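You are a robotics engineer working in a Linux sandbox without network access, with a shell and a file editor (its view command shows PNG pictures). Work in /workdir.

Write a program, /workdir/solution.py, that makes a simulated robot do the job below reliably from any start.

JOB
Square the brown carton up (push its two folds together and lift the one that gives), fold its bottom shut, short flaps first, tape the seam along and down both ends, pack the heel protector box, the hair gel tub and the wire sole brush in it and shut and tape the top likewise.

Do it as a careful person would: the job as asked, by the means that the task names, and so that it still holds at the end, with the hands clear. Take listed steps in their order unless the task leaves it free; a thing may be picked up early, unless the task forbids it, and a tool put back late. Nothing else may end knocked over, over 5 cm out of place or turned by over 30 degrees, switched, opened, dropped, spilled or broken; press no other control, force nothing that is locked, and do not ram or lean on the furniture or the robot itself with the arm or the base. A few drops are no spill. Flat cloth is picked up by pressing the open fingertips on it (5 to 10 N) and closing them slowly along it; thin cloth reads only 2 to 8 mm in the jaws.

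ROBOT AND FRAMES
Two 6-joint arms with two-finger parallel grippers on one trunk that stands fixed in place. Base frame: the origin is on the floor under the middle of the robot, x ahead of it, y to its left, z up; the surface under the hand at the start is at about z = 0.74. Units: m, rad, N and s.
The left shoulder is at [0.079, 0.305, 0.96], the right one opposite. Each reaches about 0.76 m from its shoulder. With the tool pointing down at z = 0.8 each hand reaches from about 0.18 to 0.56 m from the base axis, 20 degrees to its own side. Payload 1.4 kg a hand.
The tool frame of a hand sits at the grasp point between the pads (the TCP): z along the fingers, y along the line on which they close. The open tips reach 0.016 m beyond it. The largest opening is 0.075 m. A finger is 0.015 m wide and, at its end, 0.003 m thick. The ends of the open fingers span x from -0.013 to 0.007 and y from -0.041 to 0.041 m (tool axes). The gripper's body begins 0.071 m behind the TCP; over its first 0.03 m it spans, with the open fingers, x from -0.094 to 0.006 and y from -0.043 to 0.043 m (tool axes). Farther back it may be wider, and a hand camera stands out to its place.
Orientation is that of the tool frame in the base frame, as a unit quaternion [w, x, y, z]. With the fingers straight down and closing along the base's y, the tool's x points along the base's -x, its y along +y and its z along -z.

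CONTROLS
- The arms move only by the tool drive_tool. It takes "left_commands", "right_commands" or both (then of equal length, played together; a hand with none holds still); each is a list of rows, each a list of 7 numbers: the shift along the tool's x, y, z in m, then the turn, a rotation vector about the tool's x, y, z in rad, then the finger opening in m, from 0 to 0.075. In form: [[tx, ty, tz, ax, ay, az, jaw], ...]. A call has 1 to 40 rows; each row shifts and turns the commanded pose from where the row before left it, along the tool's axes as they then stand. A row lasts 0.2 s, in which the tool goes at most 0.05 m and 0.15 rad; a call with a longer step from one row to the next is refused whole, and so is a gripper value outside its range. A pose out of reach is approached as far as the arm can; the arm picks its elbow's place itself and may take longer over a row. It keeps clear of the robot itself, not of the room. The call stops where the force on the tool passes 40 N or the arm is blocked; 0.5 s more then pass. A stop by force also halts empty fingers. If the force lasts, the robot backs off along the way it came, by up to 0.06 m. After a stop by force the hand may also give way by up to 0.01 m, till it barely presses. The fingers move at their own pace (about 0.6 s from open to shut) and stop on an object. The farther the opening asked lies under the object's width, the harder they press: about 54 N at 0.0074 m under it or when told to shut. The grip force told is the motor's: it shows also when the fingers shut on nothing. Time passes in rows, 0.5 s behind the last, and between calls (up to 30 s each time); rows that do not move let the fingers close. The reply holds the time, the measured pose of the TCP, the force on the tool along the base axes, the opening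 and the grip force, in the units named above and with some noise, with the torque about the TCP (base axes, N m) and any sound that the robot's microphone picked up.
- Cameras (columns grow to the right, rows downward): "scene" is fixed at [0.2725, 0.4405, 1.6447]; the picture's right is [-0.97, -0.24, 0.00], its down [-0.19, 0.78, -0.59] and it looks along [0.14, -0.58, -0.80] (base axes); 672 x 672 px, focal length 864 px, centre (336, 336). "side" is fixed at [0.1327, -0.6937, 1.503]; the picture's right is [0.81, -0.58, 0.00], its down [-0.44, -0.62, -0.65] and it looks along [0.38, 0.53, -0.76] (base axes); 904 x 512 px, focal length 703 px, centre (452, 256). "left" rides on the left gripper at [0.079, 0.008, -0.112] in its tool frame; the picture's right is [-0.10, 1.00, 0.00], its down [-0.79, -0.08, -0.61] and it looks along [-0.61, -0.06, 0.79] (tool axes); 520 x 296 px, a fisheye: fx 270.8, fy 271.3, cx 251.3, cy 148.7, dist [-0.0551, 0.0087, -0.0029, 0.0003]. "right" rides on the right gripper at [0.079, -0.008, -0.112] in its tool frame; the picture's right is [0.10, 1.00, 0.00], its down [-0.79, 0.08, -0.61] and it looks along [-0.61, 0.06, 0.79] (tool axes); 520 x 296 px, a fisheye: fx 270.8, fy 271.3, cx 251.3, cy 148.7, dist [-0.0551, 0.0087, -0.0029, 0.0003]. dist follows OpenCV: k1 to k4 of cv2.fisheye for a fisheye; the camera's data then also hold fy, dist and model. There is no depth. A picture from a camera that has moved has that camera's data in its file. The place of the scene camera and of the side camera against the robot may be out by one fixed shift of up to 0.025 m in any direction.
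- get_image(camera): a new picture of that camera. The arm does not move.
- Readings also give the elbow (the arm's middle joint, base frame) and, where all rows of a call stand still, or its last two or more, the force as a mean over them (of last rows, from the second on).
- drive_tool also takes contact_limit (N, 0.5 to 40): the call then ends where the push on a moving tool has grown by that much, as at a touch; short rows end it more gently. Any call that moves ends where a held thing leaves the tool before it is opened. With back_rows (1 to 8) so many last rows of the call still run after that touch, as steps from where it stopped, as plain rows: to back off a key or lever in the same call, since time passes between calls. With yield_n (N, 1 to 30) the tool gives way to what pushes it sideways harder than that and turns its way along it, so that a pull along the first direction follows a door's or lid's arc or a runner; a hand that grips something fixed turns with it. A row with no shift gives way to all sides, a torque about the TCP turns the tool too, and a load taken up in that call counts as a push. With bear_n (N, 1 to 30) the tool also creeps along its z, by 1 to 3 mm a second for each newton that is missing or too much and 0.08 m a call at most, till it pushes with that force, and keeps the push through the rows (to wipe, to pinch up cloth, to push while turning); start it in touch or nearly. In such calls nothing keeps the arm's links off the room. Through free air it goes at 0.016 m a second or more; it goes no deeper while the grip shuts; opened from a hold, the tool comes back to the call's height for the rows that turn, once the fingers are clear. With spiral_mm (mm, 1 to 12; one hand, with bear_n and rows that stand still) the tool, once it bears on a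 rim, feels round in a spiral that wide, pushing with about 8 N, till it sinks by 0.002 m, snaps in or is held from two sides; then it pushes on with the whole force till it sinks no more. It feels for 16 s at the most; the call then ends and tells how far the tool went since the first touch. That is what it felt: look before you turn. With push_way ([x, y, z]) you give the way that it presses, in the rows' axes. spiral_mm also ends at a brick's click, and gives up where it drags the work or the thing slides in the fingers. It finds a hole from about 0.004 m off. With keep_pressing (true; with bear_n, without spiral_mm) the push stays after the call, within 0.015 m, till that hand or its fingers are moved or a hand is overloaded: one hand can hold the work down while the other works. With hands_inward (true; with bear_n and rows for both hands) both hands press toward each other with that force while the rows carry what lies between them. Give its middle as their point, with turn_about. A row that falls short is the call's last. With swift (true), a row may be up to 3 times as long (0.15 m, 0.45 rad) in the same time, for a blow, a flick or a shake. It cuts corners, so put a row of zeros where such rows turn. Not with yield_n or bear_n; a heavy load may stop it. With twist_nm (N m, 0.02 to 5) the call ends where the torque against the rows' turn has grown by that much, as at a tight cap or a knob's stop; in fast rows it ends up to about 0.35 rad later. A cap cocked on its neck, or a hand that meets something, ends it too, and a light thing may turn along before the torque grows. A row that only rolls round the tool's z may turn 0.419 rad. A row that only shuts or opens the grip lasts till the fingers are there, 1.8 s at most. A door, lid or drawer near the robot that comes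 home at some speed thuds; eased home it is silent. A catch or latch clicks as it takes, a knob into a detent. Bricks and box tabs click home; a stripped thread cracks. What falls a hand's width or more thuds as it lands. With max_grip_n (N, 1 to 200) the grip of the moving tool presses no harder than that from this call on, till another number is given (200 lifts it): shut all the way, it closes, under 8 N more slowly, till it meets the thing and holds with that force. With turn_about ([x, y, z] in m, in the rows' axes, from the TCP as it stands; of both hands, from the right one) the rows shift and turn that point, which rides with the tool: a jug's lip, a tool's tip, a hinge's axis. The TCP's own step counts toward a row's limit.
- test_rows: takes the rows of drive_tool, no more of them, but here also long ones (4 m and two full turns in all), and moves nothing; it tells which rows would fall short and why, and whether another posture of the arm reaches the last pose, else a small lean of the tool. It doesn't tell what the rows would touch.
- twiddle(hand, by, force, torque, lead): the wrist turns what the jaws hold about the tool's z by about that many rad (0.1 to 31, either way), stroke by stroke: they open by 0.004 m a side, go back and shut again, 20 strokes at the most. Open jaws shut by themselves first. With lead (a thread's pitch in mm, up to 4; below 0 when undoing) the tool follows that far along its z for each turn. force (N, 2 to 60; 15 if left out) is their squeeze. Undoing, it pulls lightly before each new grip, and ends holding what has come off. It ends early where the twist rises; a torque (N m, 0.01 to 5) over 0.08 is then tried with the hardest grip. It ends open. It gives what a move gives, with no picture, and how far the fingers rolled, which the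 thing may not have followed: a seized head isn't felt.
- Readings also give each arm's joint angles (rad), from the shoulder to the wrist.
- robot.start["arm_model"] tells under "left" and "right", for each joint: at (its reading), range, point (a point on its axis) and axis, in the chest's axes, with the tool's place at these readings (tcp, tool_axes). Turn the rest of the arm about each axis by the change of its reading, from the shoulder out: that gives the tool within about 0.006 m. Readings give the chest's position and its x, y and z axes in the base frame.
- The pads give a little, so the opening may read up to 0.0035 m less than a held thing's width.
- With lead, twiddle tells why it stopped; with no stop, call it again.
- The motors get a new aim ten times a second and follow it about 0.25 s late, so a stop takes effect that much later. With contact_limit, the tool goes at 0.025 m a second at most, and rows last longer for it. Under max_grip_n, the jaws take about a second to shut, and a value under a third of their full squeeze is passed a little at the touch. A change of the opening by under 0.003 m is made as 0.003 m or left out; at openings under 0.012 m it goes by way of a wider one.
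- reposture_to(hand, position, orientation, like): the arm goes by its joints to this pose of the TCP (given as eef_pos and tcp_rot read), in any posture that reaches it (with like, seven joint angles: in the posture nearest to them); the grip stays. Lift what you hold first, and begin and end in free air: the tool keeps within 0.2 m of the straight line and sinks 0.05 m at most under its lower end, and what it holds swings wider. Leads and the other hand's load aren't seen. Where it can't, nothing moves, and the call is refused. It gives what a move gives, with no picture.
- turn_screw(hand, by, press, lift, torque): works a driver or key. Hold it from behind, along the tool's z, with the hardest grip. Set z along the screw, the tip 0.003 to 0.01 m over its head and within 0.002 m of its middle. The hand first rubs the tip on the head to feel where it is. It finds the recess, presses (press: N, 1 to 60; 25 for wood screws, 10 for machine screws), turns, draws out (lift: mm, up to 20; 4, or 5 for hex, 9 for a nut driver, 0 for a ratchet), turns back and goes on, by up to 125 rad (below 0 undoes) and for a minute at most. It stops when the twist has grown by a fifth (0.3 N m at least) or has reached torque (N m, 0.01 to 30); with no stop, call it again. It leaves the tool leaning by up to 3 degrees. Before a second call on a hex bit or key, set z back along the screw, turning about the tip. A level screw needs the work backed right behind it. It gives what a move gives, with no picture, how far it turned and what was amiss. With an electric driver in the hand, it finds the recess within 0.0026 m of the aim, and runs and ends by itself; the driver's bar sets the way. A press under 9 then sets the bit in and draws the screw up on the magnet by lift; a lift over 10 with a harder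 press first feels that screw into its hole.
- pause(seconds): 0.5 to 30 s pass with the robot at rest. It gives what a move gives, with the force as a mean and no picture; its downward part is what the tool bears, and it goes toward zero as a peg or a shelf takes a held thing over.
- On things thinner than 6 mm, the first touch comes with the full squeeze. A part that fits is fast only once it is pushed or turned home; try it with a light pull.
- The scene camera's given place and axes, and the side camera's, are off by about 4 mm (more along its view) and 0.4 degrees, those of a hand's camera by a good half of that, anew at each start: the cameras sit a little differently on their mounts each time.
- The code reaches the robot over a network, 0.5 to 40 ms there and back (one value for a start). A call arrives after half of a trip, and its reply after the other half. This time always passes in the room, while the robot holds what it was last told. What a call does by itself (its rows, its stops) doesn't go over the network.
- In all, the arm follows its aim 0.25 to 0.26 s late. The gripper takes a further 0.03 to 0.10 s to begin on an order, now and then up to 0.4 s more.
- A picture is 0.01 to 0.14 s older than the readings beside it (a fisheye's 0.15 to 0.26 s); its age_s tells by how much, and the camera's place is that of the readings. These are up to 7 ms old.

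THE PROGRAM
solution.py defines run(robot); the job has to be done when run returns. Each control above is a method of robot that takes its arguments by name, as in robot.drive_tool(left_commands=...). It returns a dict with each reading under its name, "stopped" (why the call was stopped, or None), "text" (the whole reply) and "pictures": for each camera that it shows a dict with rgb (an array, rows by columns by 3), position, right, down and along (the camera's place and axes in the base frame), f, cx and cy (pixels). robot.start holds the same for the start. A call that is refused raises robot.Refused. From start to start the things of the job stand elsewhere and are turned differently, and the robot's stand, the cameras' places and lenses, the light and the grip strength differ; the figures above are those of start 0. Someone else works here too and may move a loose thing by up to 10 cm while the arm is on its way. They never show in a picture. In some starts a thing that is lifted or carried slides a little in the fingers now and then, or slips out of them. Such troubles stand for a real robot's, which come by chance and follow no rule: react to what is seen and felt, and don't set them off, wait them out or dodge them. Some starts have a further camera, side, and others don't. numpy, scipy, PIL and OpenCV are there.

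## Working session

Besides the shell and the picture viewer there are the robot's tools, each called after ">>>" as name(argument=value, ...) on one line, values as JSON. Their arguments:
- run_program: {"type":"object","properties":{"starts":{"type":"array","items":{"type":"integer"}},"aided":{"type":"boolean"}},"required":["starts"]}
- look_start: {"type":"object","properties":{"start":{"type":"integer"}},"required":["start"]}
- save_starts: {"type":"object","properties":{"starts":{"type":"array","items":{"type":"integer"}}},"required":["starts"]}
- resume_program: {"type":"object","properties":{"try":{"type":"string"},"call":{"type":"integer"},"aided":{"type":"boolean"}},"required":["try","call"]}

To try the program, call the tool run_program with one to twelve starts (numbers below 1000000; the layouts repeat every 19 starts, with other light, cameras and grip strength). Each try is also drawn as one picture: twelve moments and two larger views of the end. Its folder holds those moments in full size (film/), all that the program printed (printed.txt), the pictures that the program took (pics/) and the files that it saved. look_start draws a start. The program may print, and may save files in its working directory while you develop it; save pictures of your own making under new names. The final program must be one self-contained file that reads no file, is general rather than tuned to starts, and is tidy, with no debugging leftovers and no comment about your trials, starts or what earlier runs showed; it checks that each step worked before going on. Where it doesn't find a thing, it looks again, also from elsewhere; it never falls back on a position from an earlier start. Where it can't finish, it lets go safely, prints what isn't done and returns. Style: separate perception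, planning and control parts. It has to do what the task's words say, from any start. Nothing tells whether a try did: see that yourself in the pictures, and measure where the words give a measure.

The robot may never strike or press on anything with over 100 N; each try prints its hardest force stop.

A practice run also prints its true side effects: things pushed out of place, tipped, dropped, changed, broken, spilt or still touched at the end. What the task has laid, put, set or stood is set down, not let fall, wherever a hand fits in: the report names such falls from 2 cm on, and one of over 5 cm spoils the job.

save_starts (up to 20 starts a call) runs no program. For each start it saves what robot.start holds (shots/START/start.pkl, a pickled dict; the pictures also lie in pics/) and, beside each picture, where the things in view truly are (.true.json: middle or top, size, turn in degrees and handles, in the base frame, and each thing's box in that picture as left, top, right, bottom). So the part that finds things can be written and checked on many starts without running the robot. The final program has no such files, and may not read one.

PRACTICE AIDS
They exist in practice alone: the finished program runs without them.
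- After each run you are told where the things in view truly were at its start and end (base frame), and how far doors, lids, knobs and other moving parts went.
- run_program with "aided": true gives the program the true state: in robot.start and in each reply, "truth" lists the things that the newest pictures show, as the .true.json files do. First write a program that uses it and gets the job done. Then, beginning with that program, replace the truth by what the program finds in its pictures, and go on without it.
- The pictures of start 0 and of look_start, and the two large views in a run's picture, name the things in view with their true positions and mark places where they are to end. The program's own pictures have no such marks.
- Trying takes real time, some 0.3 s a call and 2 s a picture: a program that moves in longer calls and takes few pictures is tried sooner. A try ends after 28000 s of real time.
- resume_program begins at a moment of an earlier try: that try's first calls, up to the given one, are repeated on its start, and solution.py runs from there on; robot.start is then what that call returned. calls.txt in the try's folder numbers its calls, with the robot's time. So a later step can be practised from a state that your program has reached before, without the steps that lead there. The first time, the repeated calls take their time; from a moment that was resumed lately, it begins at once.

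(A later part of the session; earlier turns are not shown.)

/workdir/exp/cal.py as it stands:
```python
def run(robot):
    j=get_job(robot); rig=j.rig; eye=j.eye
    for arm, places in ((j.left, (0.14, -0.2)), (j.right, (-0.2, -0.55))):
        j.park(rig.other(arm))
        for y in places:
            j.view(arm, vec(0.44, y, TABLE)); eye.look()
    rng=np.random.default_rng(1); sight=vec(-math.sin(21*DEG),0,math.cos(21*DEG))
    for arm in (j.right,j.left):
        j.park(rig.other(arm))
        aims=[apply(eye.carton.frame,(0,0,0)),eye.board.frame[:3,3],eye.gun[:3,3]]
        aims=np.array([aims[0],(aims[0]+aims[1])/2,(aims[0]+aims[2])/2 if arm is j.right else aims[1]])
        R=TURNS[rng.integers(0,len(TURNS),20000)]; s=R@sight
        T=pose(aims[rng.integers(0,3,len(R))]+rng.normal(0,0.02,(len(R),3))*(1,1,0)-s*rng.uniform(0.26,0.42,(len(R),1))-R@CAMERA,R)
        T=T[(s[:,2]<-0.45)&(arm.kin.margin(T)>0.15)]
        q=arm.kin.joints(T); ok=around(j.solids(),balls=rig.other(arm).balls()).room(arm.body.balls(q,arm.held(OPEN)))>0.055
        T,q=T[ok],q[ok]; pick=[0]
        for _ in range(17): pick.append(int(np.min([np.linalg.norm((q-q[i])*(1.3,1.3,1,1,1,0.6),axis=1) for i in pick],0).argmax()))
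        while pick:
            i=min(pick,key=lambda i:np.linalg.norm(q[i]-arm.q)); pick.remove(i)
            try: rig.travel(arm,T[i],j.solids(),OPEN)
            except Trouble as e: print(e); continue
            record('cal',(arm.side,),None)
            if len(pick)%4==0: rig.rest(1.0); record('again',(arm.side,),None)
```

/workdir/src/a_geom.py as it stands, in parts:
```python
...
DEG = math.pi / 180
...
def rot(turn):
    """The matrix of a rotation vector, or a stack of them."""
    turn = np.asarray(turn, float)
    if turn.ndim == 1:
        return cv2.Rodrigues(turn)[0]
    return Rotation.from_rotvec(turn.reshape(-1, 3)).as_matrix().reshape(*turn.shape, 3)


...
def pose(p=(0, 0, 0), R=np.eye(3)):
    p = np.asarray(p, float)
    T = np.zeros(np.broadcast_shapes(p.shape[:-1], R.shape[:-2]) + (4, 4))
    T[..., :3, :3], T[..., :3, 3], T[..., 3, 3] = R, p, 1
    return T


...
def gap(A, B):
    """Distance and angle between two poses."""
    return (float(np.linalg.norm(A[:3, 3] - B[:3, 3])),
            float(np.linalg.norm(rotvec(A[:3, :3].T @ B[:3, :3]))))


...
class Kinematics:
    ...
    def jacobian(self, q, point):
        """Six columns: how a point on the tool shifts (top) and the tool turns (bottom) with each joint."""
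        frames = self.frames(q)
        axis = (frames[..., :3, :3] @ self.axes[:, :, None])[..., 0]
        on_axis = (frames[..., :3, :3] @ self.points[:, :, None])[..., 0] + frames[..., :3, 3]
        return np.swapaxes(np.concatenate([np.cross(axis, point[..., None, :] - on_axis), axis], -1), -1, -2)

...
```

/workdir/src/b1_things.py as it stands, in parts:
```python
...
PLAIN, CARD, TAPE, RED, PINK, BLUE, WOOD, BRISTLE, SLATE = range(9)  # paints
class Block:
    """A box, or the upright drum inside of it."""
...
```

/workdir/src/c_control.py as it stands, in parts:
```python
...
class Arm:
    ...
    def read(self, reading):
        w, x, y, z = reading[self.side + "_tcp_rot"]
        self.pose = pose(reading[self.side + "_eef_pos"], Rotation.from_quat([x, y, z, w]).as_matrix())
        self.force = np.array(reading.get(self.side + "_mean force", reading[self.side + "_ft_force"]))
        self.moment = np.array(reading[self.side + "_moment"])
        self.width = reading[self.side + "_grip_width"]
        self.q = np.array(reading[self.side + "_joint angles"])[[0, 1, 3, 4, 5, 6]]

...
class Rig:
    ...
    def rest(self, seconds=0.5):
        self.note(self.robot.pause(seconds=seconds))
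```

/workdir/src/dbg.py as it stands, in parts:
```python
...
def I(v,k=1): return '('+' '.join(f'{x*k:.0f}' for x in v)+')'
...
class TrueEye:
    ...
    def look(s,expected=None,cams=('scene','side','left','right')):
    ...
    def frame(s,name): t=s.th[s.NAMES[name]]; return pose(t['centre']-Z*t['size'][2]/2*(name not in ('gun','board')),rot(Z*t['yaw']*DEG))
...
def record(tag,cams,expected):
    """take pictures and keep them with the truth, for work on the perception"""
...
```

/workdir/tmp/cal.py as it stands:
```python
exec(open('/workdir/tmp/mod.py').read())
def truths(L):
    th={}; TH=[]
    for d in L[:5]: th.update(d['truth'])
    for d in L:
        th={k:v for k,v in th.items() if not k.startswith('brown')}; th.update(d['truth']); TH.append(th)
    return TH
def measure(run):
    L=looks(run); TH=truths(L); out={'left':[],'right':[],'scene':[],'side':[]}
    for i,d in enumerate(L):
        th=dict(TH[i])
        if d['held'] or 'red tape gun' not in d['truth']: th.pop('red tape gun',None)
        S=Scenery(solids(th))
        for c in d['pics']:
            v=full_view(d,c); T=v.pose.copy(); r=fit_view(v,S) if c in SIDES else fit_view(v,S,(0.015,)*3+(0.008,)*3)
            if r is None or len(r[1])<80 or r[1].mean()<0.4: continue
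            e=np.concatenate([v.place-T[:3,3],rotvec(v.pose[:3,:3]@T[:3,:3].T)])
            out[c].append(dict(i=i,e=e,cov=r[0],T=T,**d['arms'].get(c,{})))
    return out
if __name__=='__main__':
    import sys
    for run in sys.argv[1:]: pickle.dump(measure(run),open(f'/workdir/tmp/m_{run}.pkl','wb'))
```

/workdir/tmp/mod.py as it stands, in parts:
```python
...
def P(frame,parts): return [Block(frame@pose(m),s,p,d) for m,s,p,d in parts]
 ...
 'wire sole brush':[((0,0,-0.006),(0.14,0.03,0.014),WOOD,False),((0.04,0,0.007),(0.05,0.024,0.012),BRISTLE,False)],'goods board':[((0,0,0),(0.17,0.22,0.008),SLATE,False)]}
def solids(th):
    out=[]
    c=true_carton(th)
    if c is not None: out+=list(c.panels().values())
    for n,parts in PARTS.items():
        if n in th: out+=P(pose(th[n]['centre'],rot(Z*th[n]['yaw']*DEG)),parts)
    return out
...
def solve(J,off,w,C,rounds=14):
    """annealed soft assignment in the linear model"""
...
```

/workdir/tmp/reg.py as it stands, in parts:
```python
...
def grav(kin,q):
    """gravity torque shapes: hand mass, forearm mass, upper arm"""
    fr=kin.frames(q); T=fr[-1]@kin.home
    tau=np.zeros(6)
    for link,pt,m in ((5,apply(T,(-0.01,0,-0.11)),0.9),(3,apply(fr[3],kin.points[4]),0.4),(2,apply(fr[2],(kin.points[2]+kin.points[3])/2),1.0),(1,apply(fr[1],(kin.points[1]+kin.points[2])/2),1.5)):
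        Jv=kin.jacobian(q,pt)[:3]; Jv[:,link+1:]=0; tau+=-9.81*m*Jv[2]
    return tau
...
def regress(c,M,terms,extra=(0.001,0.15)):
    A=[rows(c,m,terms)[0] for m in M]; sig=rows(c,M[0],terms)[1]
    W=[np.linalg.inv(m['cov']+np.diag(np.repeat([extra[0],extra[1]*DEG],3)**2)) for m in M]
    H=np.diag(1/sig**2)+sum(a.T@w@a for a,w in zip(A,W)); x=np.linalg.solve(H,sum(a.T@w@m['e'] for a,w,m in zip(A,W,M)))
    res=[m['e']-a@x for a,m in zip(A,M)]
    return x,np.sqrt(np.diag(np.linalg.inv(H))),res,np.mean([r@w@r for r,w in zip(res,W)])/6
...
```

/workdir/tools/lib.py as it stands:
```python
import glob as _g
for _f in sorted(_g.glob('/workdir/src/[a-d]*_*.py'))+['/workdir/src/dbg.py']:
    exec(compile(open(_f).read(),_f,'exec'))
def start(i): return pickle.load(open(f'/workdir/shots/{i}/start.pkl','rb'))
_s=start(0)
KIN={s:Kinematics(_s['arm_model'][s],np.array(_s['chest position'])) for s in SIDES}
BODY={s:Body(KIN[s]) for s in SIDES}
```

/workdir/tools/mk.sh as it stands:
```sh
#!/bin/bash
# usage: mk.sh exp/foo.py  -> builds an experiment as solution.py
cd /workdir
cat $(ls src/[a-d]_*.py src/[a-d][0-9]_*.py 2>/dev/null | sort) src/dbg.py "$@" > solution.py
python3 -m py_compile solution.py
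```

View /workdir/tmp/a.png

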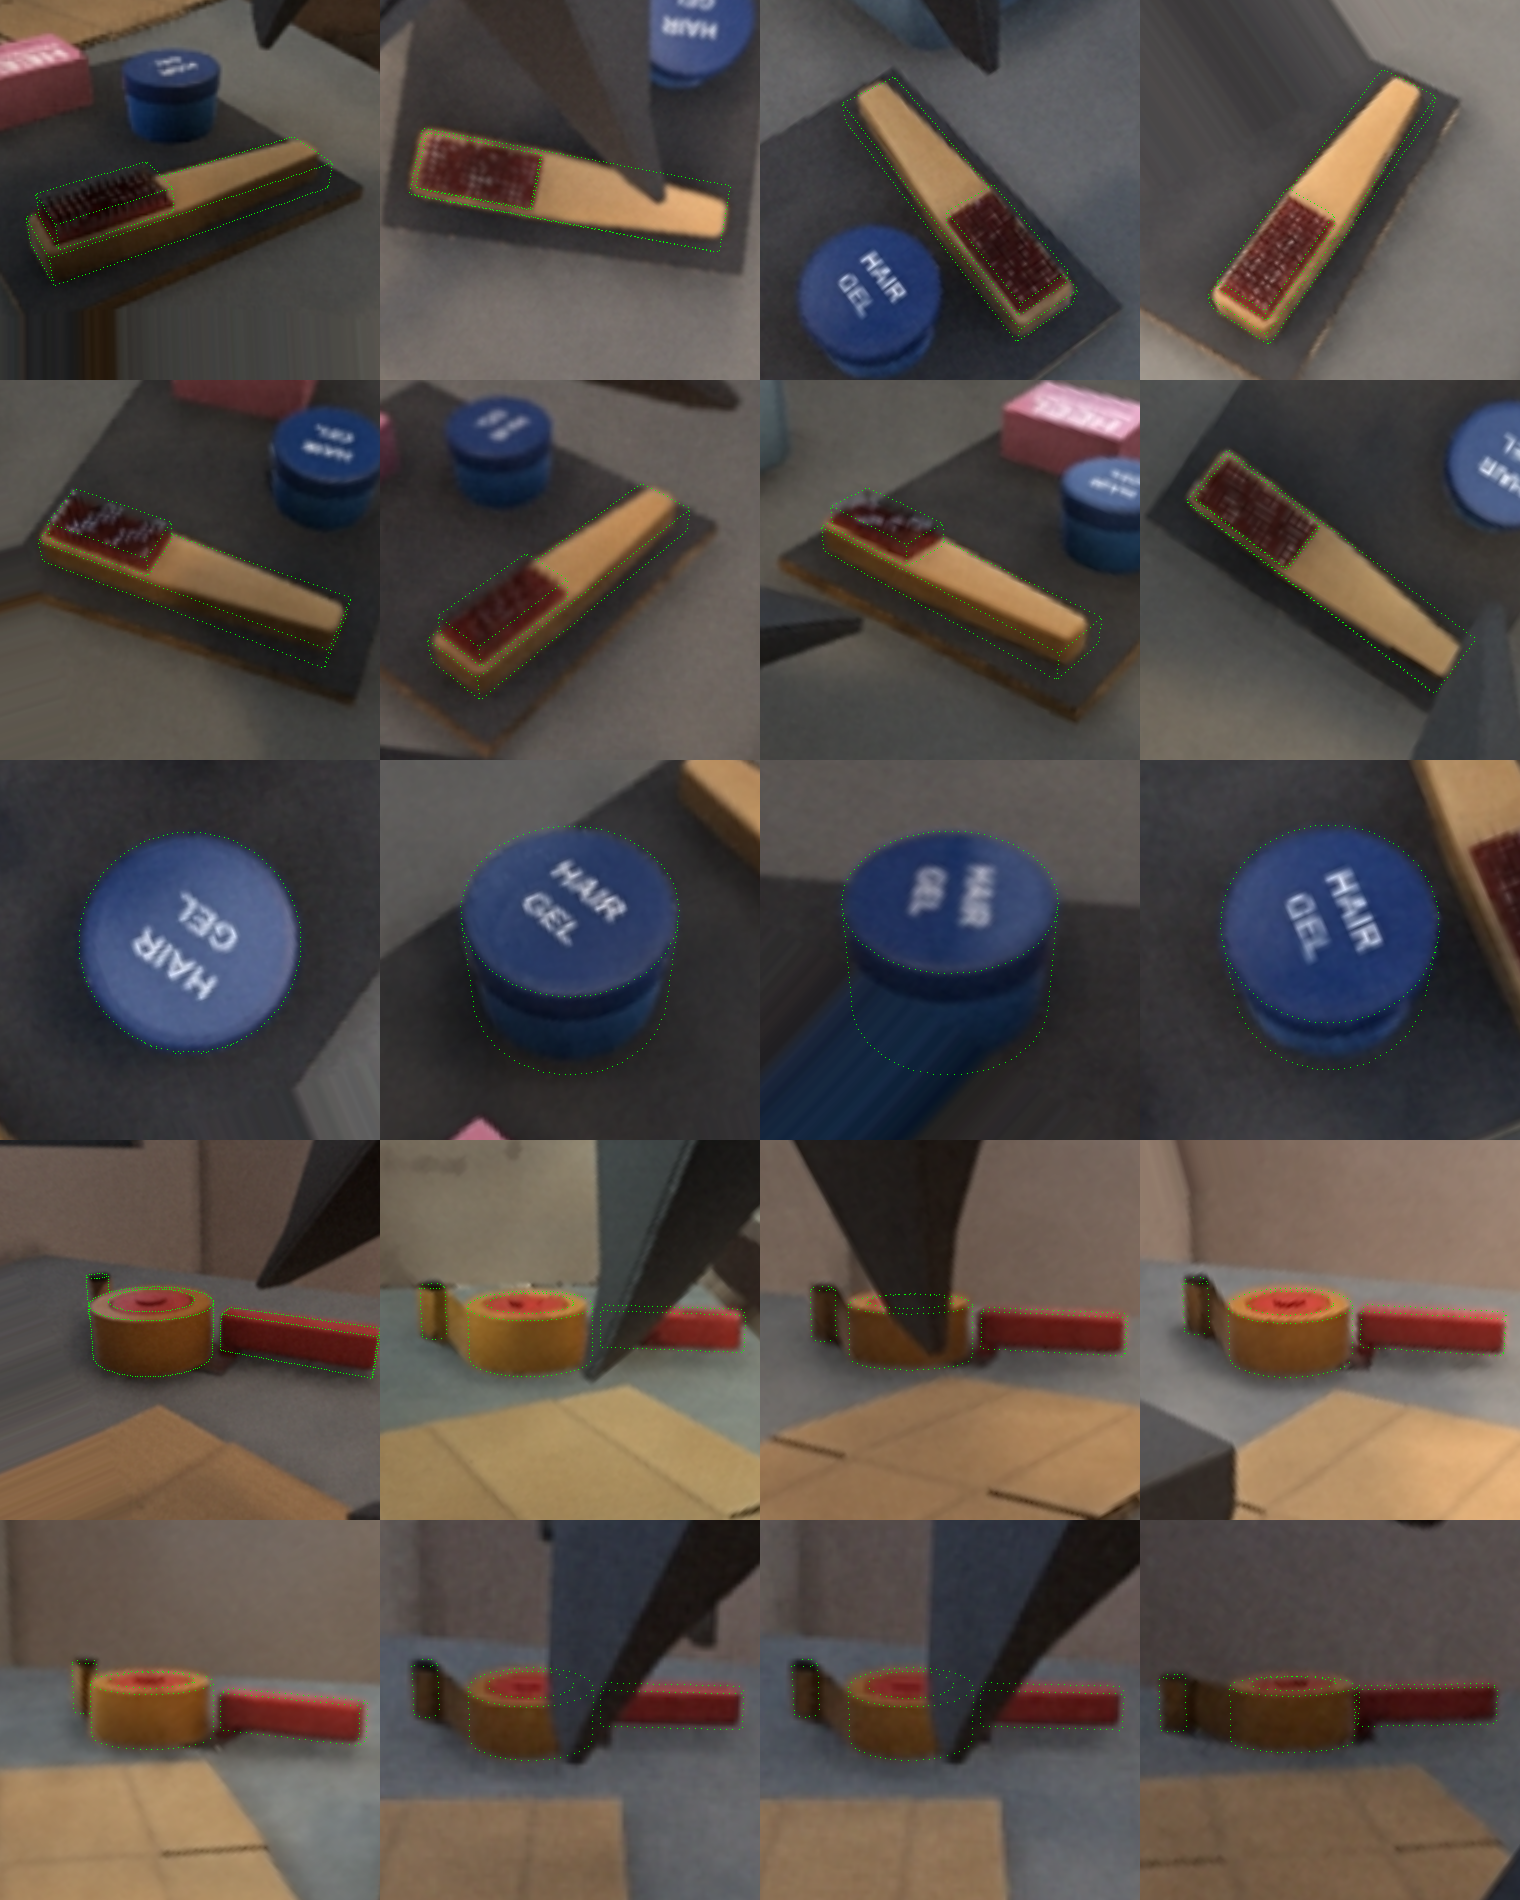

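```bash
cd /workdir; python3 - <<'EOF'
s=open('/workdir/tmp/mod.py').read()
a=s.index("def P("); b=s.index("def solids")
s=s[:a]+'''def P(frame,parts): return [Block(frame@pose(m[:3],rot(Z*m[3]*DEG)),s,p,d) for m,s,p,d in parts]
GUN=[((-0.0905,-0.0177,0,0),(0.127,0.022,0.032),RED,False),((0.034,0.008,0.0,0),(0.11,0.11,0.048),TAPE,True),((0.034,0.008,0.001,0),(0.076,0.076,0.048),RED,True),((0.1415,-0.0505,0,0),(0.023,0.023,0.05),PLAIN,True),((0.105,-0.0075,0,-65),(0.09,0.001,0.048),TAPE,False)]
PARTS={'red tape gun':GUN,'heel protector box':[((0,0,0,0),(0.075,0.05,0.032),PINK,False)],'hair gel tub':[((0,0,0.012,0),(0.054,0.054,0.012),BLUE,True),((0,0,-0.006,0),(0.047,0.047,0.025),BLUE,True)],
 'wire sole brush':[((0.033,0,-0.006,0),(0.074,0.029,0.014),WOOD,False),((-0.036,0.0045,-0.006,5.5),(0.067,0.0135,0.014),WOOD,False),((-0.036,-0.0045,-0.006,-5.5),(0.067,0.0135,0.014),WOOD,False),((0.04,0,0.002,0),(0.052,0.025,0.01),BRISTLE,False)],'goods board':[((0,0,0,0),(0.17,0.22,0.008),SLATE,False)]}
'''+s[b:]
open('/workdir/tmp/mod.py','w').write(s)
EOF
python3 tmp/cal2.py 090_start2 090_start26 090_start31
python3 - <<'EOF'
exec(open('/workdir/tmp/reg.py').read().split("if __name__")[0])
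for run,c in (('090_start2','right'),('090_start2','left'),('090_start26','left')):
    D=pickle.load(open(f'/workdir/tmp/m_{run}.pkl','rb')); print(run,c); M=[m for k,m in enumerate(D[c]) if m['tag']!='look']
    x,s,res,chi=regress(c,M,('mount','base'))
    for m,r in zip(M,res):
        dq=np.linalg.solve(KIN[c].jacobian(m['q'],m['T'][:3,3]),r)
        print('%2d'%m['i'],m['tag'][0],'q',I(m['q']/DEG),'res',np.round(r*K,1),'sd',np.round(np.sqrt(np.diag(m['cov']))[:3].max()*1000,1),'f%.2f'%m['found'],'tau',np.round(grav(KIN[c],m['q'])[1:5],1))
EOF
```

```text
090_start2 right
 4 c q (-4 32 77 63 89 56) res [ 0.5  6.7  1.1 -0.3 -0.4 -1. ] sd 2.1 f0.64 tau [8.8 4.6 0.2 0.3]
 5 c q (37 65 37 77 126 67) res [-7.6 -6.5 -2.8  0.2  0.3  0.6] sd 1.5 f0.73 tau [11.7  4.5  0.1 -0.1]
 6 a q (37 65 36 76 125 67) res [-1.6 -1.  -3.3  0.2 -0.5 -0.4] sd 1.4 f0.74 tau [11.7  4.5  0.1 -0.1]
 7 c q (60 29 93 56 135 15) res [ 6.6 10.4  3.8  2.5 -2.1 -0.3] sd 2.1 f0.66 tau [ 8.   4.1 -0.1 -0.3]
 8 c q (31 20 116 12 108 11) res [-2.2  1.4 -0.9 -0.2 -0.2 -0. ] sd 1.1 f0.73 tau [ 7.1  4.4  0.6 -0.1]
 9 c q (7 -17 137 28 74 11) res [-2.3  2.6 -0.3 -0.4 -0.1  0.1] sd 2.0 f0.71 tau [2.6 4.9 0.6 0.2]
10 c q (20 38 105 -1 65 89) res [-2.6 -3.7  1.9 -0.5 -0.5  0.5] sd 1.2 f0.72 tau [9.2 4.4 0.9 0.4]
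11 a q (20 38 105 -1 65 89) res [-1.8 -1.5  1.1 -0.2 -0.3  0.3] sd 1.3 f0.68 tau [9.2 4.4 0.9 0.4]
12 c q (-19 2 157 -17 37 91) res [ 2.5  0.9 -2.2  0.2  0.2  0.5] sd 3.0 f0.72 tau [3.6 3.3 0.8 0.5]
13 c q (22 1 161 -30 117 100) res [-1.7 -2.7 -0.8  0.5 -0.4  0.5] sd 2.9 f0.73 tau [3.7 3.6 1.3 0. ]
14 c q (49 -3 122 36 116 103) res [-3.3 -3.5 -4.5  0.6 -0.7  0.6] sd 2.8 f0.67 tau [4.7 5.1 0.8 0. ]
15 c q (-43 24 106 54 36 90) res [-0.5 -1.7 -3.4  0.7 -0.9  0.5] sd 2.2 f0.61 tau [7.3 4.1 0.1 0.6]
16 a q (-43 24 106 54 36 90) res [ 0.1 -1.3 -2.4  0.6 -0.9  0.3] sd 2.3 f0.63 tau [7.3 4.1 0.1 0.6]
17 c q (-0 65 56 59 27 105) res [-7.2 -3.6  0.9 -0.7 -0.2 -0.8] sd 2.3 f0.64 tau [11.6  4.5  0.2  0.6]
18 c q (-40 29 91 67 45 -58) res [-2.1  2.1  2.5  0.1  0.2 -0.4] sd 1.5 f0.56 tau [ 7.9  4.1 -0.2  0.2]
19 c q (6 58 49 75 54 -85) res [-9.  -2.9 -3.7 -0.6  1.4 -0.3] sd 1.9 f0.71 tau [11.2  4.5  0.1  0. ]
20 c q (32 36 85 44 100 -74) res [ 9.3 -2.8  8.7  1.2 -1.   0.6] sd 2.8 f0.79 tau [ 9.3  4.7  0.4 -0.4]
21 a q (32 36 84 44 100 -74) res [ 2.  -5.9  0.9  0.1  0.1  0.4] sd 2.6 f0.78 tau [ 9.3  4.7  0.4 -0.4]
22 c q (62 60 65 52 144 -104) res [ 3.3 -4.2 -2.6 -0.6  0.4  0. ] sd 0.8 f0.64 tau [11.3  4.5  0.3 -0.6]
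23 c q (56 3 140 -8 124 -79) res [-2.3  2.3 -0.5 -1.2 -0.3  0.2] sd 2.8 f0.83 tau [ 4.7  4.3  0.9 -0.4]
24 c q (-3 -14 165 -25 87 -107) res [ 1.1 -0.6 -5.4  0.2 -0.2  0.4] sd 2.6 f0.72 tau [ 2.4  4.3  1.3 -0.2]
25 c q (-20 -11 125 36 70 -105) res [-1.3  2.1  0.  -0.6 -0.2  0.2] sd 2.3 f0.65 tau [ 3.9  5.3  0.9 -0.1]
26 a q (-20 -11 125 36 70 -104) res [-1.3  1.2  0.5 -0.4 -0.1 -0. ] sd 2.3 f0.66 tau [ 3.8  5.3  0.9 -0.1]
090_start2 left
27 c q (27 31 84 36 67 -57) res [-4.8  2.7  2.8  0.8 -0.1  0.6] sd 2.7 f0.80 tau [ 9.1  5.1  0.7 -0. ]
28 c q (-22 10 123 24 50 -103) res [ 6.4 -8.4  2.6  0.1  0.7 -0.3] sd 1.5 f0.62 tau [6.  4.7 0.8 0.1]
29 a q (-22 10 123 24 50 -103) res [-0.3  1.3  1.6  0.2 -0.1  0.1] sd 1.6 f0.61 tau [6.  4.7 0.8 0.1]
30 c q (33 -1 154 -27 96 -105) res [-2.1 -0.2  3.  -0.  -0.2  0. ] sd 1.5 f0.70 tau [ 4.   4.1  1.3 -0.2]
31 c q (41 43 101 21 142 -101) res [ 0.   7.2  1.7 -1.7  0.  -0.3] sd 1.2 f0.62 tau [ 9.3  3.9  0.5 -0.6]
32 c q (70 66 46 57 143 -56) res [ 7.8  6.9 -2.8  1.1  0.  -0. ] sd 2.6 f0.83 tau [11.8  4.6  0.2 -0.5]
33 c q (16 59 42 78 99 -104) res [ -6.8 -12.1   0.7   0.7  -1.8   0.1] sd 1.5 f0.54 tau [11.5  4.7  0.3 -0.4]
34 a q (16 58 42 78 99 -104) res [-4.7  3.  -0.9 -0.2 -0.5  0.3] sd 1.5 f0.55 tau [11.5  4.7  0.3 -0.4]
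35 c q (-33 59 72 69 29 -15) res [ 1.5  0.8 -1.6  0.7 -0.2 -0.7] sd 2.5 f0.52 tau [10.2  3.4 -0.5  0.4]
36 c q (-35 39 113 23 18 73) res [ 1.4  2.5 -1.4  0.5 -0.2 -1. ] sd 2.5 f0.61 tau [8.1 3.1 0.1 0.6]
37 c q (-31 5 158 -23 36 80) res [-0.1  2.2  3.4 -0.1  0.3 -0.1] sd 2.5 f0.58 tau [3.7 3.  0.7 0.4]
38 c q (17 26 115 1 47 33) res [-1.2  0.9  2.7  0.1  0.5  1.2] sd 1.0 f0.63 tau [7.6 4.2 0.7 0.4]
39 a q (17 26 115 1 47 33) res [-1.2 -2.1  1.4  0.3 -0.   0.4] sd 0.9 f0.62 tau [7.6 4.2 0.7 0.4]
40 c q (10 -20 137 26 85 26) res [ 1.4 -2.4  3.7 -0.8  0.1 -0.7] sd 2.1 f0.62 tau [2.4 5.1 0.8 0.1]
41 c q (55 0 130 20 125 -15) res [-1.7  0.4 -0.  -0.3 -0.   0.5] sd 2.0 f0.60 tau [ 4.5  4.5  0.5 -0.3]
42 c q (48 36 67 67 115 31) res [-3.7  2.3 -2.3  0.  -0.5 -1.3] sd 1.4 f0.70 tau [ 9.3  4.6  0.1 -0.1]
43 c q (11 61 30 80 92 101) res [-8.1 -2.2 -0.7  0.3 -1.  -0.5] sd 1.9 f0.54 tau [11.7  4.8  0.4  0.3]
44 a q (11 61 31 80 92 101) res [-9.1 -2.  -2.9  0.3 -0.8 -0.3] sd 1.9 f0.52 tau [11.7  4.8  0.4  0.3]
45 c q (20 68 51 47 38 102) res [-1.5  1.2  1.3  2.1 -1.1  1.2] sd 2.5 f0.78 tau [12.1  4.7  0.5  0.6]
46 c q (-7 13 99 51 69 101) res [ 0.3 -3.5  1.3  0.4 -0.3 -0.2] sd 3.1 f0.55 tau [6.8 5.  0.6 0.4]
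47 c q (54 25 99 26 111 108) res [ 1.7  5.6  1.4 -0.4  0.4  0.4] sd 2.6 f0.66 tau [8.5 5.1 1.  0.1]
48 c q (39 19 140 -30 111 89) res [-2.5 -6.5  3.4 -0.4  1.  -0.6] sd 2.3 f0.65 tau [6.4 3.8 1.3 0.1]
49 a q (39 19 140 -30 111 89) res [-1.3  0.3  2.2 -0.4  0.1 -0.3] sd 2.3 f0.63 tau [6.4 3.8 1.3 0.1]
090_start26 left
27 c q (-28 10 130 56 38 -21) res [ 0.3 -1.7 -2.5  0.3 -1.8 -0.3] sd 2.4 f0.60 tau [ 4.5  3.1 -0.5  0.3]
28 c q (11 -27 145 33 67 1) res [-2.7  1.2 -3.9 -0.6 -0.7  0.3] sd 1.6 f0.64 tau [1.3 4.9 0.5 0.2]
29 a q (11 -27 145 33 67 1) res [-3.2  0.1 -4.  -0.2 -1.1  0.2] sd 1.6 f0.65 tau [1.3 4.9 0.5 0.2]
30 c q (35 13 87 73 95 5) res [-7.4 -0.4  1.7 -0.3 -1.2  0.3] sd 1.9 f0.68 tau [ 6.2  4.5  0.  -0. ]
31 c q (67 64 36 79 117 -8) res [-3.3  1.6 -1.2 -0.2 -1.3  0.6] sd 1.5 f0.70 tau [11.4  4.3 -0.1 -0.3]
32 c q (67 37 69 63 115 94) res [-2.5  1.1 -5.4  0.4 -1.  -0. ] sd 1.8 f0.67 tau [9.6 4.9 0.5 0.1]
33 c q (61 35 102 -2 92 105) res [-4.1 -0.3 -4.3  0.6 -0.4  0. ] sd 1.3 f0.75 tau [9.5 4.9 1.2 0.2]
34 a q (61 35 102 -2 92 105) res [-0.3  0.5  0.2  0.2  0.6  0.1] sd 1.3 f0.69 tau [9.5 4.9 1.2 0.2]
35 c q (52 -18 137 30 110 107) res [-5.5 -1.3 -5.4  0.  -1.1 -0.2] sd 2.3 f0.64 tau [2.9 5.3 1.  0.1]
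36 c q (-0 -1 121 45 57 109) res [-2.4 -5.   3.5  0.2 -0.6  0. ] sd 3.1 f0.70 tau [4.7 4.8 0.6 0.5]
37 c q (-20 21 145 9 27 58) res [ 1.1 -1.5  3.4 -0.  -0.8 -0.4] sd 1.9 f0.62 tau [5.  2.1 0.1 0.6]
38 c q (33 21 136 -24 41 85) res [-0.7  1.1 -0.5  0.7 -0.3  0.2] sd 1.4 f0.69 tau [6.3 3.5 0.9 0.4]
39 a q (33 21 136 -24 41 85) res [-2.  -1.4  0.2  0.6 -0.3 -0.1] sd 1.4 f0.70 tau [6.3 3.5 0.9 0.4]
40 c q (32 51 66 50 37 98) res [-5.3 -2.   0.7  0.4 -0.8  0. ] sd 1.9 f0.80 tau [10.9  4.8  0.4  0.6]
41 c q (-13 43 85 80 42 64) res [-0.5 -5.   5.2  0.3 -1.2  0.2] sd 2.6 f0.70 tau [ 9.   3.6 -0.5  0.5]
42 c q (2 33 90 65 54 -105) res [ 0.2  0.2  5.2  0.1 -0.8  0.7] sd 1.1 f0.59 tau [8.5 4.2 0.  0.1]
43 c q (48 59 52 38 56 -92) res [ 0.1  3.5  2.6  0.9 -0.6  0.4] sd 1.0 f0.66 tau [12.1  5.3  0.9  0. ]
44 a q (48 59 52 38 56 -92) res [-3.4  0.3  1.1  0.7 -0.5  0.2] sd 1.0 f0.65 tau [12.1  5.3  0.9  0. ]
45 c q (77 33 78 40 113 -109) res [-6.3  0.1 -5.4  0.6 -0.8 -0. ] sd 2.1 f0.75 tau [ 9.6  5.2  0.8 -0.4]
46 c q (80 -9 129 50 134 -104) res [-5.8 -0.4 -4.9 -0.2 -1.4  0.2] sd 1.8 f0.69 tau [ 3.4  4.7  0.4 -0.5]
47 c q (44 13 120 5 71 -84) res [-5.3 -1.3 -0.1  0.6 -0.7  0.2] sd 1.2 f0.61 tau [ 6.8  5.   1.1 -0.1]
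48 c q (21 -50 158 27 84 -97) res [-3.4 -0.3 -3.3 -0.6 -1.2 -0.1] sd 2.2 f0.68 tau [-0.5  5.6  1.2 -0.2]
49 a q (21 -50 158 27 84 -97) res [-4.   0.5 -5.  -0.7 -1.2 -0.1] sd 2.1 f0.67 tau [-0.5  5.6  1.2 -0.2]
```

```bash
cd /workdir; python3 - <<'EOF'
s=open('exp/cal.py').read()
s=s.replace("""            record('cal',(arm.side,),None)
            if len(pick)%4==0: rig.rest(1.0); record('again',(arm.side,),None)""","""            P=[arm.pose]
            rig.rest(0.5); P.append(arm.pose)
            if len(pick)%4==0: record('early',(arm.side,),None)
            rig.rest(0.5); P.append(arm.pose); rig.rest(0.5); P.append(arm.pose)
            record('cal',(arm.side,),None)
            if len(pick)%6==0: print([round(gap(a,b)[0]*1000,1) for a,b in zip(P,P[1:])],end=' ')""").replace("eye.look()","rig.rest(1.0); eye.look()").replace("range(17)","range(21)")
open('exp/cal.py','w').write(s)
EOF
tools/mk.sh exp/cal.py
```

```text
(no output)
```

>>> run_program(starts=[2,26,43], aided=true)

```text
start 2: the program ran to its end; ended at 267 s after 259 calls; force stops 0; side effects: none; picture: runs/091_start2/film.png
truly, at the start (base frame, m): brown carton middle [0.501, -0.06, 0.742], turned -72.0 degrees; heel protector box middle [0.501, 0.189, 0.764], turned -93.0 degrees; brown carton inside top [0.461, -0.073, 0.808], turned -72.0 degrees; hair gel tub middle [0.582, 0.246, 0.766], turned -96.0 degrees; wire sole brush middle [0.656, 0.198, 0.761], turned -99.0 degrees; brown carton left bottom flap middle [0.417, -0.051, 0.748], turned to 0.0 degrees (shut 90.0, open 0.0); brown carton front bottom flap middle [0.424, -0.086, 0.742], turned to 0.0 degrees (shut 90.0, open 0.0); brown carton back bottom flap middle [0.464, -0.209, 0.75], turned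 to 0.0 degrees (shut 90.0, open 0.0); brown carton left wall middle [0.491, -0.027, 0.748], turned to 2.0 degrees (shut 90.0, open 0.0); brown carton right bottom flap middle [0.479, -0.241, 0.744], turned to -0.0 degrees (shut 90.0, open 0.0); brown carton back wall middle [0.542, -0.184, 0.75], turned to 178.0 degrees (shut 90.0, open 0.0); goods board middle [0.575, 0.207, 0.744], turned -96.0 degrees; brown carton left top flap middle [0.564, -0.003, 0.748], turned to 0.0 degrees (shut 90.0, open 0.0); brown carton right wall middle [0.553, -0.217, 0.744], turned to 2.0 degrees (shut 90.0, open 0.0); brown carton front top flap middle [0.579, -0.035, 0.742], turned to 0.0 degrees (shut 90.0, open 0.0); brown carton back top flap middle [0.619, -0.159, 0.75], turned to 0.0 degrees (shut 90.0, open 0.0)
truly, at the end (base frame, m): heel protector box middle [0.501, 0.189, 0.764], turned -93.0 degrees; brown carton inside top [0.461, -0.073, 0.808], turned -72.0 degrees; hair gel tub middle [0.582, 0.246, 0.766], turned -96.0 degrees; wire sole brush middle [0.656, 0.198, 0.761], turned -99.0 degrees; brown carton left bottom flap middle [0.417, -0.051, 0.748], turned to 0.0 degrees (shut 90.0, open 0.0); brown carton front bottom flap middle [0.424, -0.086, 0.742], turned to 0.0 degrees (shut 90.0, open 0.0); brown carton back bottom flap middle [0.464, -0.209, 0.75], turned to 0.0 degrees (shut 90.0, open 0.0); brown carton left wall middle [0.491, -0.027, 0.748], turned to 2.0 degrees (shut 90.0, open 0.0); brown carton right bottom flap middle [0.479, -0.241, 0.744], turned to -0.0 degrees (shut 90.0, open 0.0); brown carton back wall middle [0.542, -0.184, 0.75], turned to 178.0 degrees (shut 90.0, open 0.0); brown carton right wall middle [0.553, -0.217, 0.744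], turned to 2.0 degrees (shut 90.0, open 0.0); brown carton left top flap middle [0.564, -0.003, 0.748], turned to 0.0 degrees (shut 90.0, open 0.0); brown carton front top flap middle [0.579, -0.035, 0.742], turned to 0.0 degrees (shut 90.0, open 0.0); brown carton back top flap middle [0.619, -0.159, 0.75], turned to 0.0 degrees (shut 90.0, open 0.0); brown carton right top flap middle [0.626, -0.193, 0.744], turned to -0.0 degrees (shut 90.0, open 0.0); red tape gun middle [0.55, -0.449, 0.769], turned 14.0 degrees
truly, parts that move: brown carton left bottom flap turns from 90 (shut) to 0 (open) degrees: 0 at the start, 0 to 0 on the way, 0 at the end; brown carton front bottom flap turns from 90 (shut) to 0 (open) degrees: 0 at the start, 0 to 0 on the way, 0 at the end; brown carton back bottom flap turns from 90 (shut) to 0 (open) degrees: 0 at the start, 0 to 0 on the way, 0 at the end; brown carton left wall turns from 90 (shut) to 0 (open) degrees: 2 at the start, 2 to 2 on the way, 2 at the end; brown carton right bottom flap turns from 90 (shut) to 0 (open) degrees: -0 at the start, -0 to -0 on the way, -0 at the end; brown carton back wall turns from 90 (shut) to 0 (open) degrees: 178 at the start, 178 to 178 on the way, 178 at the end; brown carton left top flap turns from 90 (shut) to 0 (open) degrees: 0 at the start, 0 to 0 on the way, 0 at the end; brown carton right wall turns from 90 (shut) to 0 (open) degrees: 2 at the start, 2 to 2 on the way, 2 at the end
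[0.2, 0.1, 0.0] [1.2, 0.0, 0.2] [4.1, 0.2, 0.1] [0.7, 0.1, 0.0] [1.4, 0.0, 0.1] [0.4, 0.1, 0.1] [0.2, 0.1, 0.1] [1.9, 0.1, 0.0]

start 26: the program ran to its end; ended at 281 s after 260 calls; force stops 0; side effects: none; picture: runs/091_start26/film.png
truly, at the start (base frame, m): brown carton middle [0.346, -0.212, 0.742], turned -65.0 degrees; heel protector box middle [0.439, 0.009, 0.764], turned 12.0 degrees; brown carton inside top [0.307, -0.23, 0.808], turned -65.0 degrees; hair gel tub middle [0.363, 0.072, 0.766], turned 9.0 degrees; wire sole brush middle [0.389, 0.157, 0.761], turned 6.0 degrees; brown carton back wall middle [0.401, -0.33, 0.75], turned to 178.0 degrees (shut 90.0, open 0.0); brown carton back bottom flap middle [0.327, -0.365, 0.75], turned to 0.0 degrees (shut 90.0, open 0.0); brown carton front bottom flap middle [0.272, -0.247, 0.742], turned to 0.0 degrees (shut 90.0, open 0.0); brown carton left wall middle [0.331, -0.181, 0.748], turned to 2.0 degrees (shut 90.0, open 0.0); brown carton left bottom flap middle [0.261, -0.213, 0.748], turned to 0.0 degrees (shut 90.0, open 0.0); brown carton right wall middle [0.416, -0.362, 0.744], turned to 2.0 degrees (shut 90.0, open 0.0); brown carton right bottom flap middle [0.346, -0.395, 0.744], turned to -0.0 degrees (shut 90.0, open 0.0); brown carton back top flap middle [0.474, -0.296, 0.75], turned to 0.0 degrees (shut 90.0, open 0.0); brown carton front top flap middle [0.419, -0.178, 0.742], turned to 0.0 degrees (shut 90.0, open 0.0); brown carton left top flap middle [0.401, -0.148, 0.748], turned to 0.0 degrees (shut 90.0, open 0.0); brown carton right top flap middle [0.486, -0.329, 0.744], turned to -0.0 degrees (shut 90.0, open 0.0)
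truly, at the end (base frame, m): brown carton middle [0.346, -0.212, 0.742], turned -65.0 degrees; heel protector box middle [0.439, 0.009, 0.764], turned 12.0 degrees; brown carton inside top [0.307, -0.23, 0.808], turned -65.0 degrees; hair gel tub middle [0.363, 0.072, 0.766], turned 9.0 degrees; wire sole brush middle [0.389, 0.157, 0.761], turned 6.0 degrees; brown carton left wall middle [0.331, -0.181, 0.748], turned to 2.0 degrees (shut 90.0, open 0.0); brown carton left top flap middle [0.401, -0.148, 0.748], turned to 0.0 degrees (shut 90.0, open 0.0); brown carton left bottom flap middle [0.261, -0.213, 0.748], turned to 0.0 degrees (shut 90.0, open 0.0); brown carton front top flap middle [0.419, -0.178, 0.742], turned to 0.0 degrees (shut 90.0, open 0.0); brown carton front bottom flap middle [0.272, -0.247, 0.742], turned to 0.0 degrees (shut 90.0, open 0.0); goods board middle [0.403, 0.076, 0.744], turned 9.0 degrees; red tape gun middle [0.379, -0.569, 0.769], turned -11.0 degrees; brown carton back wall middle [0.401, -0.33, 0.75], turned to 178.0 degrees (shut 90.0, open 0.0); brown carton back top flap middle [0.474, -0.296, 0.75], turned to 0.0 degrees (shut 90.0, open 0.0); brown carton right bottom flap middle [0.346, -0.395, 0.744], turned to -0.0 degrees (shut 90.0, open 0.0); brown carton back bottom flap middle [0.327, -0.365, 0.75], turned to 0.0 degrees (shut 90.0, open 0.0)
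truly, parts that move: brown carton back wall turns from 90 (shut) to 0 (open) degrees: 178 at the start, 178 to 178 on the way, 178 at the end; brown carton back bottom flap turns from 90 (shut) to 0 (open) degrees: 0 at the start, 0 to 0 on the way, 0 at the end; brown carton front bottom flap turns from 90 (shut) to 0 (open) degrees: 0 at the start, 0 to 0 on the way, 0 at the end; brown carton left wall turns from 90 (shut) to 0 (open) degrees: 2 at the start, 2 to 2 on the way, 2 at the end; brown carton left bottom flap turns from 90 (shut) to 0 (open) degrees: 0 at the start, 0 to 0 on the way, 0 at the end; brown carton right wall turns from 90 (shut) to 0 (open) degrees: 2 at the start, 2 to 2 on the way, 2 at the end; brown carton right bottom flap turns from 90 (shut) to 0 (open) degrees: -0 at the start, -0 to -0 on the way, -0 at the end; brown carton back top flap turns from 90 (shut) to 0 (open) degrees: 0 at the start, 0 to 0 on the way, 0 at the end
[0.7, 0.0, 0.1] [0.1, 0.0, 0.0] [0.1, 0.0, 0.1] [0.1, 0.0, 0.0] [0.3, 0.0, 0.0] [0.1, 0.1, 0.1] [0.0, 0.0, 0.0] [0.4, 0.1, 0.0]

start 43: the program ran to its end; ended at 257 s after 247 calls; force stops 0; side effects: none; picture: runs/091_start43/film.png
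truly, at the start (base frame, m): brown carton middle [0.323, -0.197, 0.742], turned -102.0 degrees; heel protector box middle [0.298, 0.101, 0.764], turned -85.0 degrees; brown carton inside top [0.282, -0.189, 0.808], turned -102.0 degrees; hair gel tub middle [0.371, 0.169, 0.766], turned -88.0 degrees; wire sole brush middle [0.451, 0.132, 0.761], turned -91.0 degrees; brown carton left wall middle [0.33, -0.163, 0.748], turned to 2.0 degrees (shut 90.0, open 0.0); brown carton left top flap middle [0.406, -0.178, 0.748], turned to 0.0 degrees (shut 90.0, open 0.0); brown carton front top flap middle [0.403, -0.213, 0.742], turned to 0.0 degrees (shut 90.0, open 0.0); brown carton left bottom flap middle [0.254, -0.147, 0.748], turned to 0.0 degrees (shut 90.0, open 0.0); brown carton front bottom flap middle [0.244, -0.181, 0.742], turned to 0.0 degrees (shut 90.0, open 0.0); brown carton back wall middle [0.297, -0.324, 0.75], turned to 178.0 degrees (shut 90.0, open 0.0); brown carton back top flap middle [0.377, -0.341, 0.75], turned to 0.0 degrees (shut 90.0, open 0.0); brown carton back bottom flap middle [0.218, -0.308, 0.75], turned to 0.0 degrees (shut 90.0, open 0.0); brown carton right wall middle [0.29, -0.359, 0.744], turned to 2.0 degrees (shut 90.0, open 0.0); brown carton right top flap middle [0.366, -0.374, 0.744], turned to -0.0 degrees (shut 90.0, open 0.0); brown carton right bottom flap middle [0.215, -0.343, 0.744], turned to -0.0 degrees (shut 90.0, open 0.0)
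truly, at the end (base frame, m): brown carton middle [0.323, -0.197, 0.742], turned -102.0 degrees; heel protector box middle [0.298, 0.101, 0.764], turned -85.0 degrees; brown carton inside top [0.282, -0.189, 0.808], turned -102.0 degrees; hair gel tub middle [0.371, 0.169, 0.766], turned -88.0 degrees; wire sole brush middle [0.451, 0.132, 0.761], turned -91.0 degrees; brown carton left bottom flap middle [0.254, -0.147, 0.748], turned to 0.0 degrees (shut 90.0, open 0.0); brown carton left wall middle [0.33, -0.163, 0.748], turned to 2.0 degrees (shut 90.0, open 0.0); brown carton front bottom flap middle [0.244, -0.181, 0.742], turned to 0.0 degrees (shut 90.0, open 0.0); brown carton left top flap middle [0.406, -0.178, 0.748], turned to 0.0 degrees (shut 90.0, open 0.0); brown carton front top flap middle [0.403, -0.213, 0.742], turned to 0.0 degrees (shut 90.0, open 0.0); goods board middle [0.369, 0.129, 0.744], turned -88.0 degrees; red tape gun middle [0.417, -0.515, 0.769], turned -14.0 degrees; brown carton back bottom flap middle [0.218, -0.308, 0.75], turned to 0.0 degrees (shut 90.0, open 0.0); brown carton back wall middle [0.297, -0.324, 0.75], turned to 178.0 degrees (shut 90.0, open 0.0); brown carton right wall middle [0.29, -0.359, 0.744], turned to 2.0 degrees (shut 90.0, open 0.0); brown carton right top flap middle [0.366, -0.374, 0.744], turned to -0.0 degrees (shut 90.0, open 0.0)
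truly, parts that move: brown carton left wall turns from 90 (shut) to 0 (open) degrees: 2 at the start, 2 to 2 on the way, 2 at the end; brown carton left top flap turns from 90 (shut) to 0 (open) degrees: 0 at the start, 0 to 0 on the way, 0 at the end; brown carton front top flap turns from 90 (shut) to 0 (open) degrees: 0 at the start, 0 to 0 on the way, 0 at the end; brown carton left bottom flap turns from 90 (shut) to 0 (open) degrees: 0 at the start, 0 to 0 on the way, 0 at the end; brown carton front bottom flap turns from 90 (shut) to 0 (open) degrees: 0 at the start, 0 to 0 on the way, 0 at the end; brown carton back wall turns from 90 (shut) to 0 (open) degrees: 178 at the start, 178 to 178 on the way, 178 at the end; brown carton back top flap turns from 90 (shut) to 0 (open) degrees: 0 at the start, 0 to 0 on the way, 0 at the end; brown carton back bottom flap turns from 90 (shut) to 0 (open) degrees: 0 at the start, 0 to 0 on the way, 0 at the end
[0.7, 0.0, 0.0] the right arm has no free way
the right arm has no free way
[0.2, 0.1, 0.0] [0.4, 0.0, 0.0] [0.1, 0.0, 0.0] [0.2, 0.0, 0.0] [0.0, 0.0, 0.0] [0.1, 0.1, 0.0]
```

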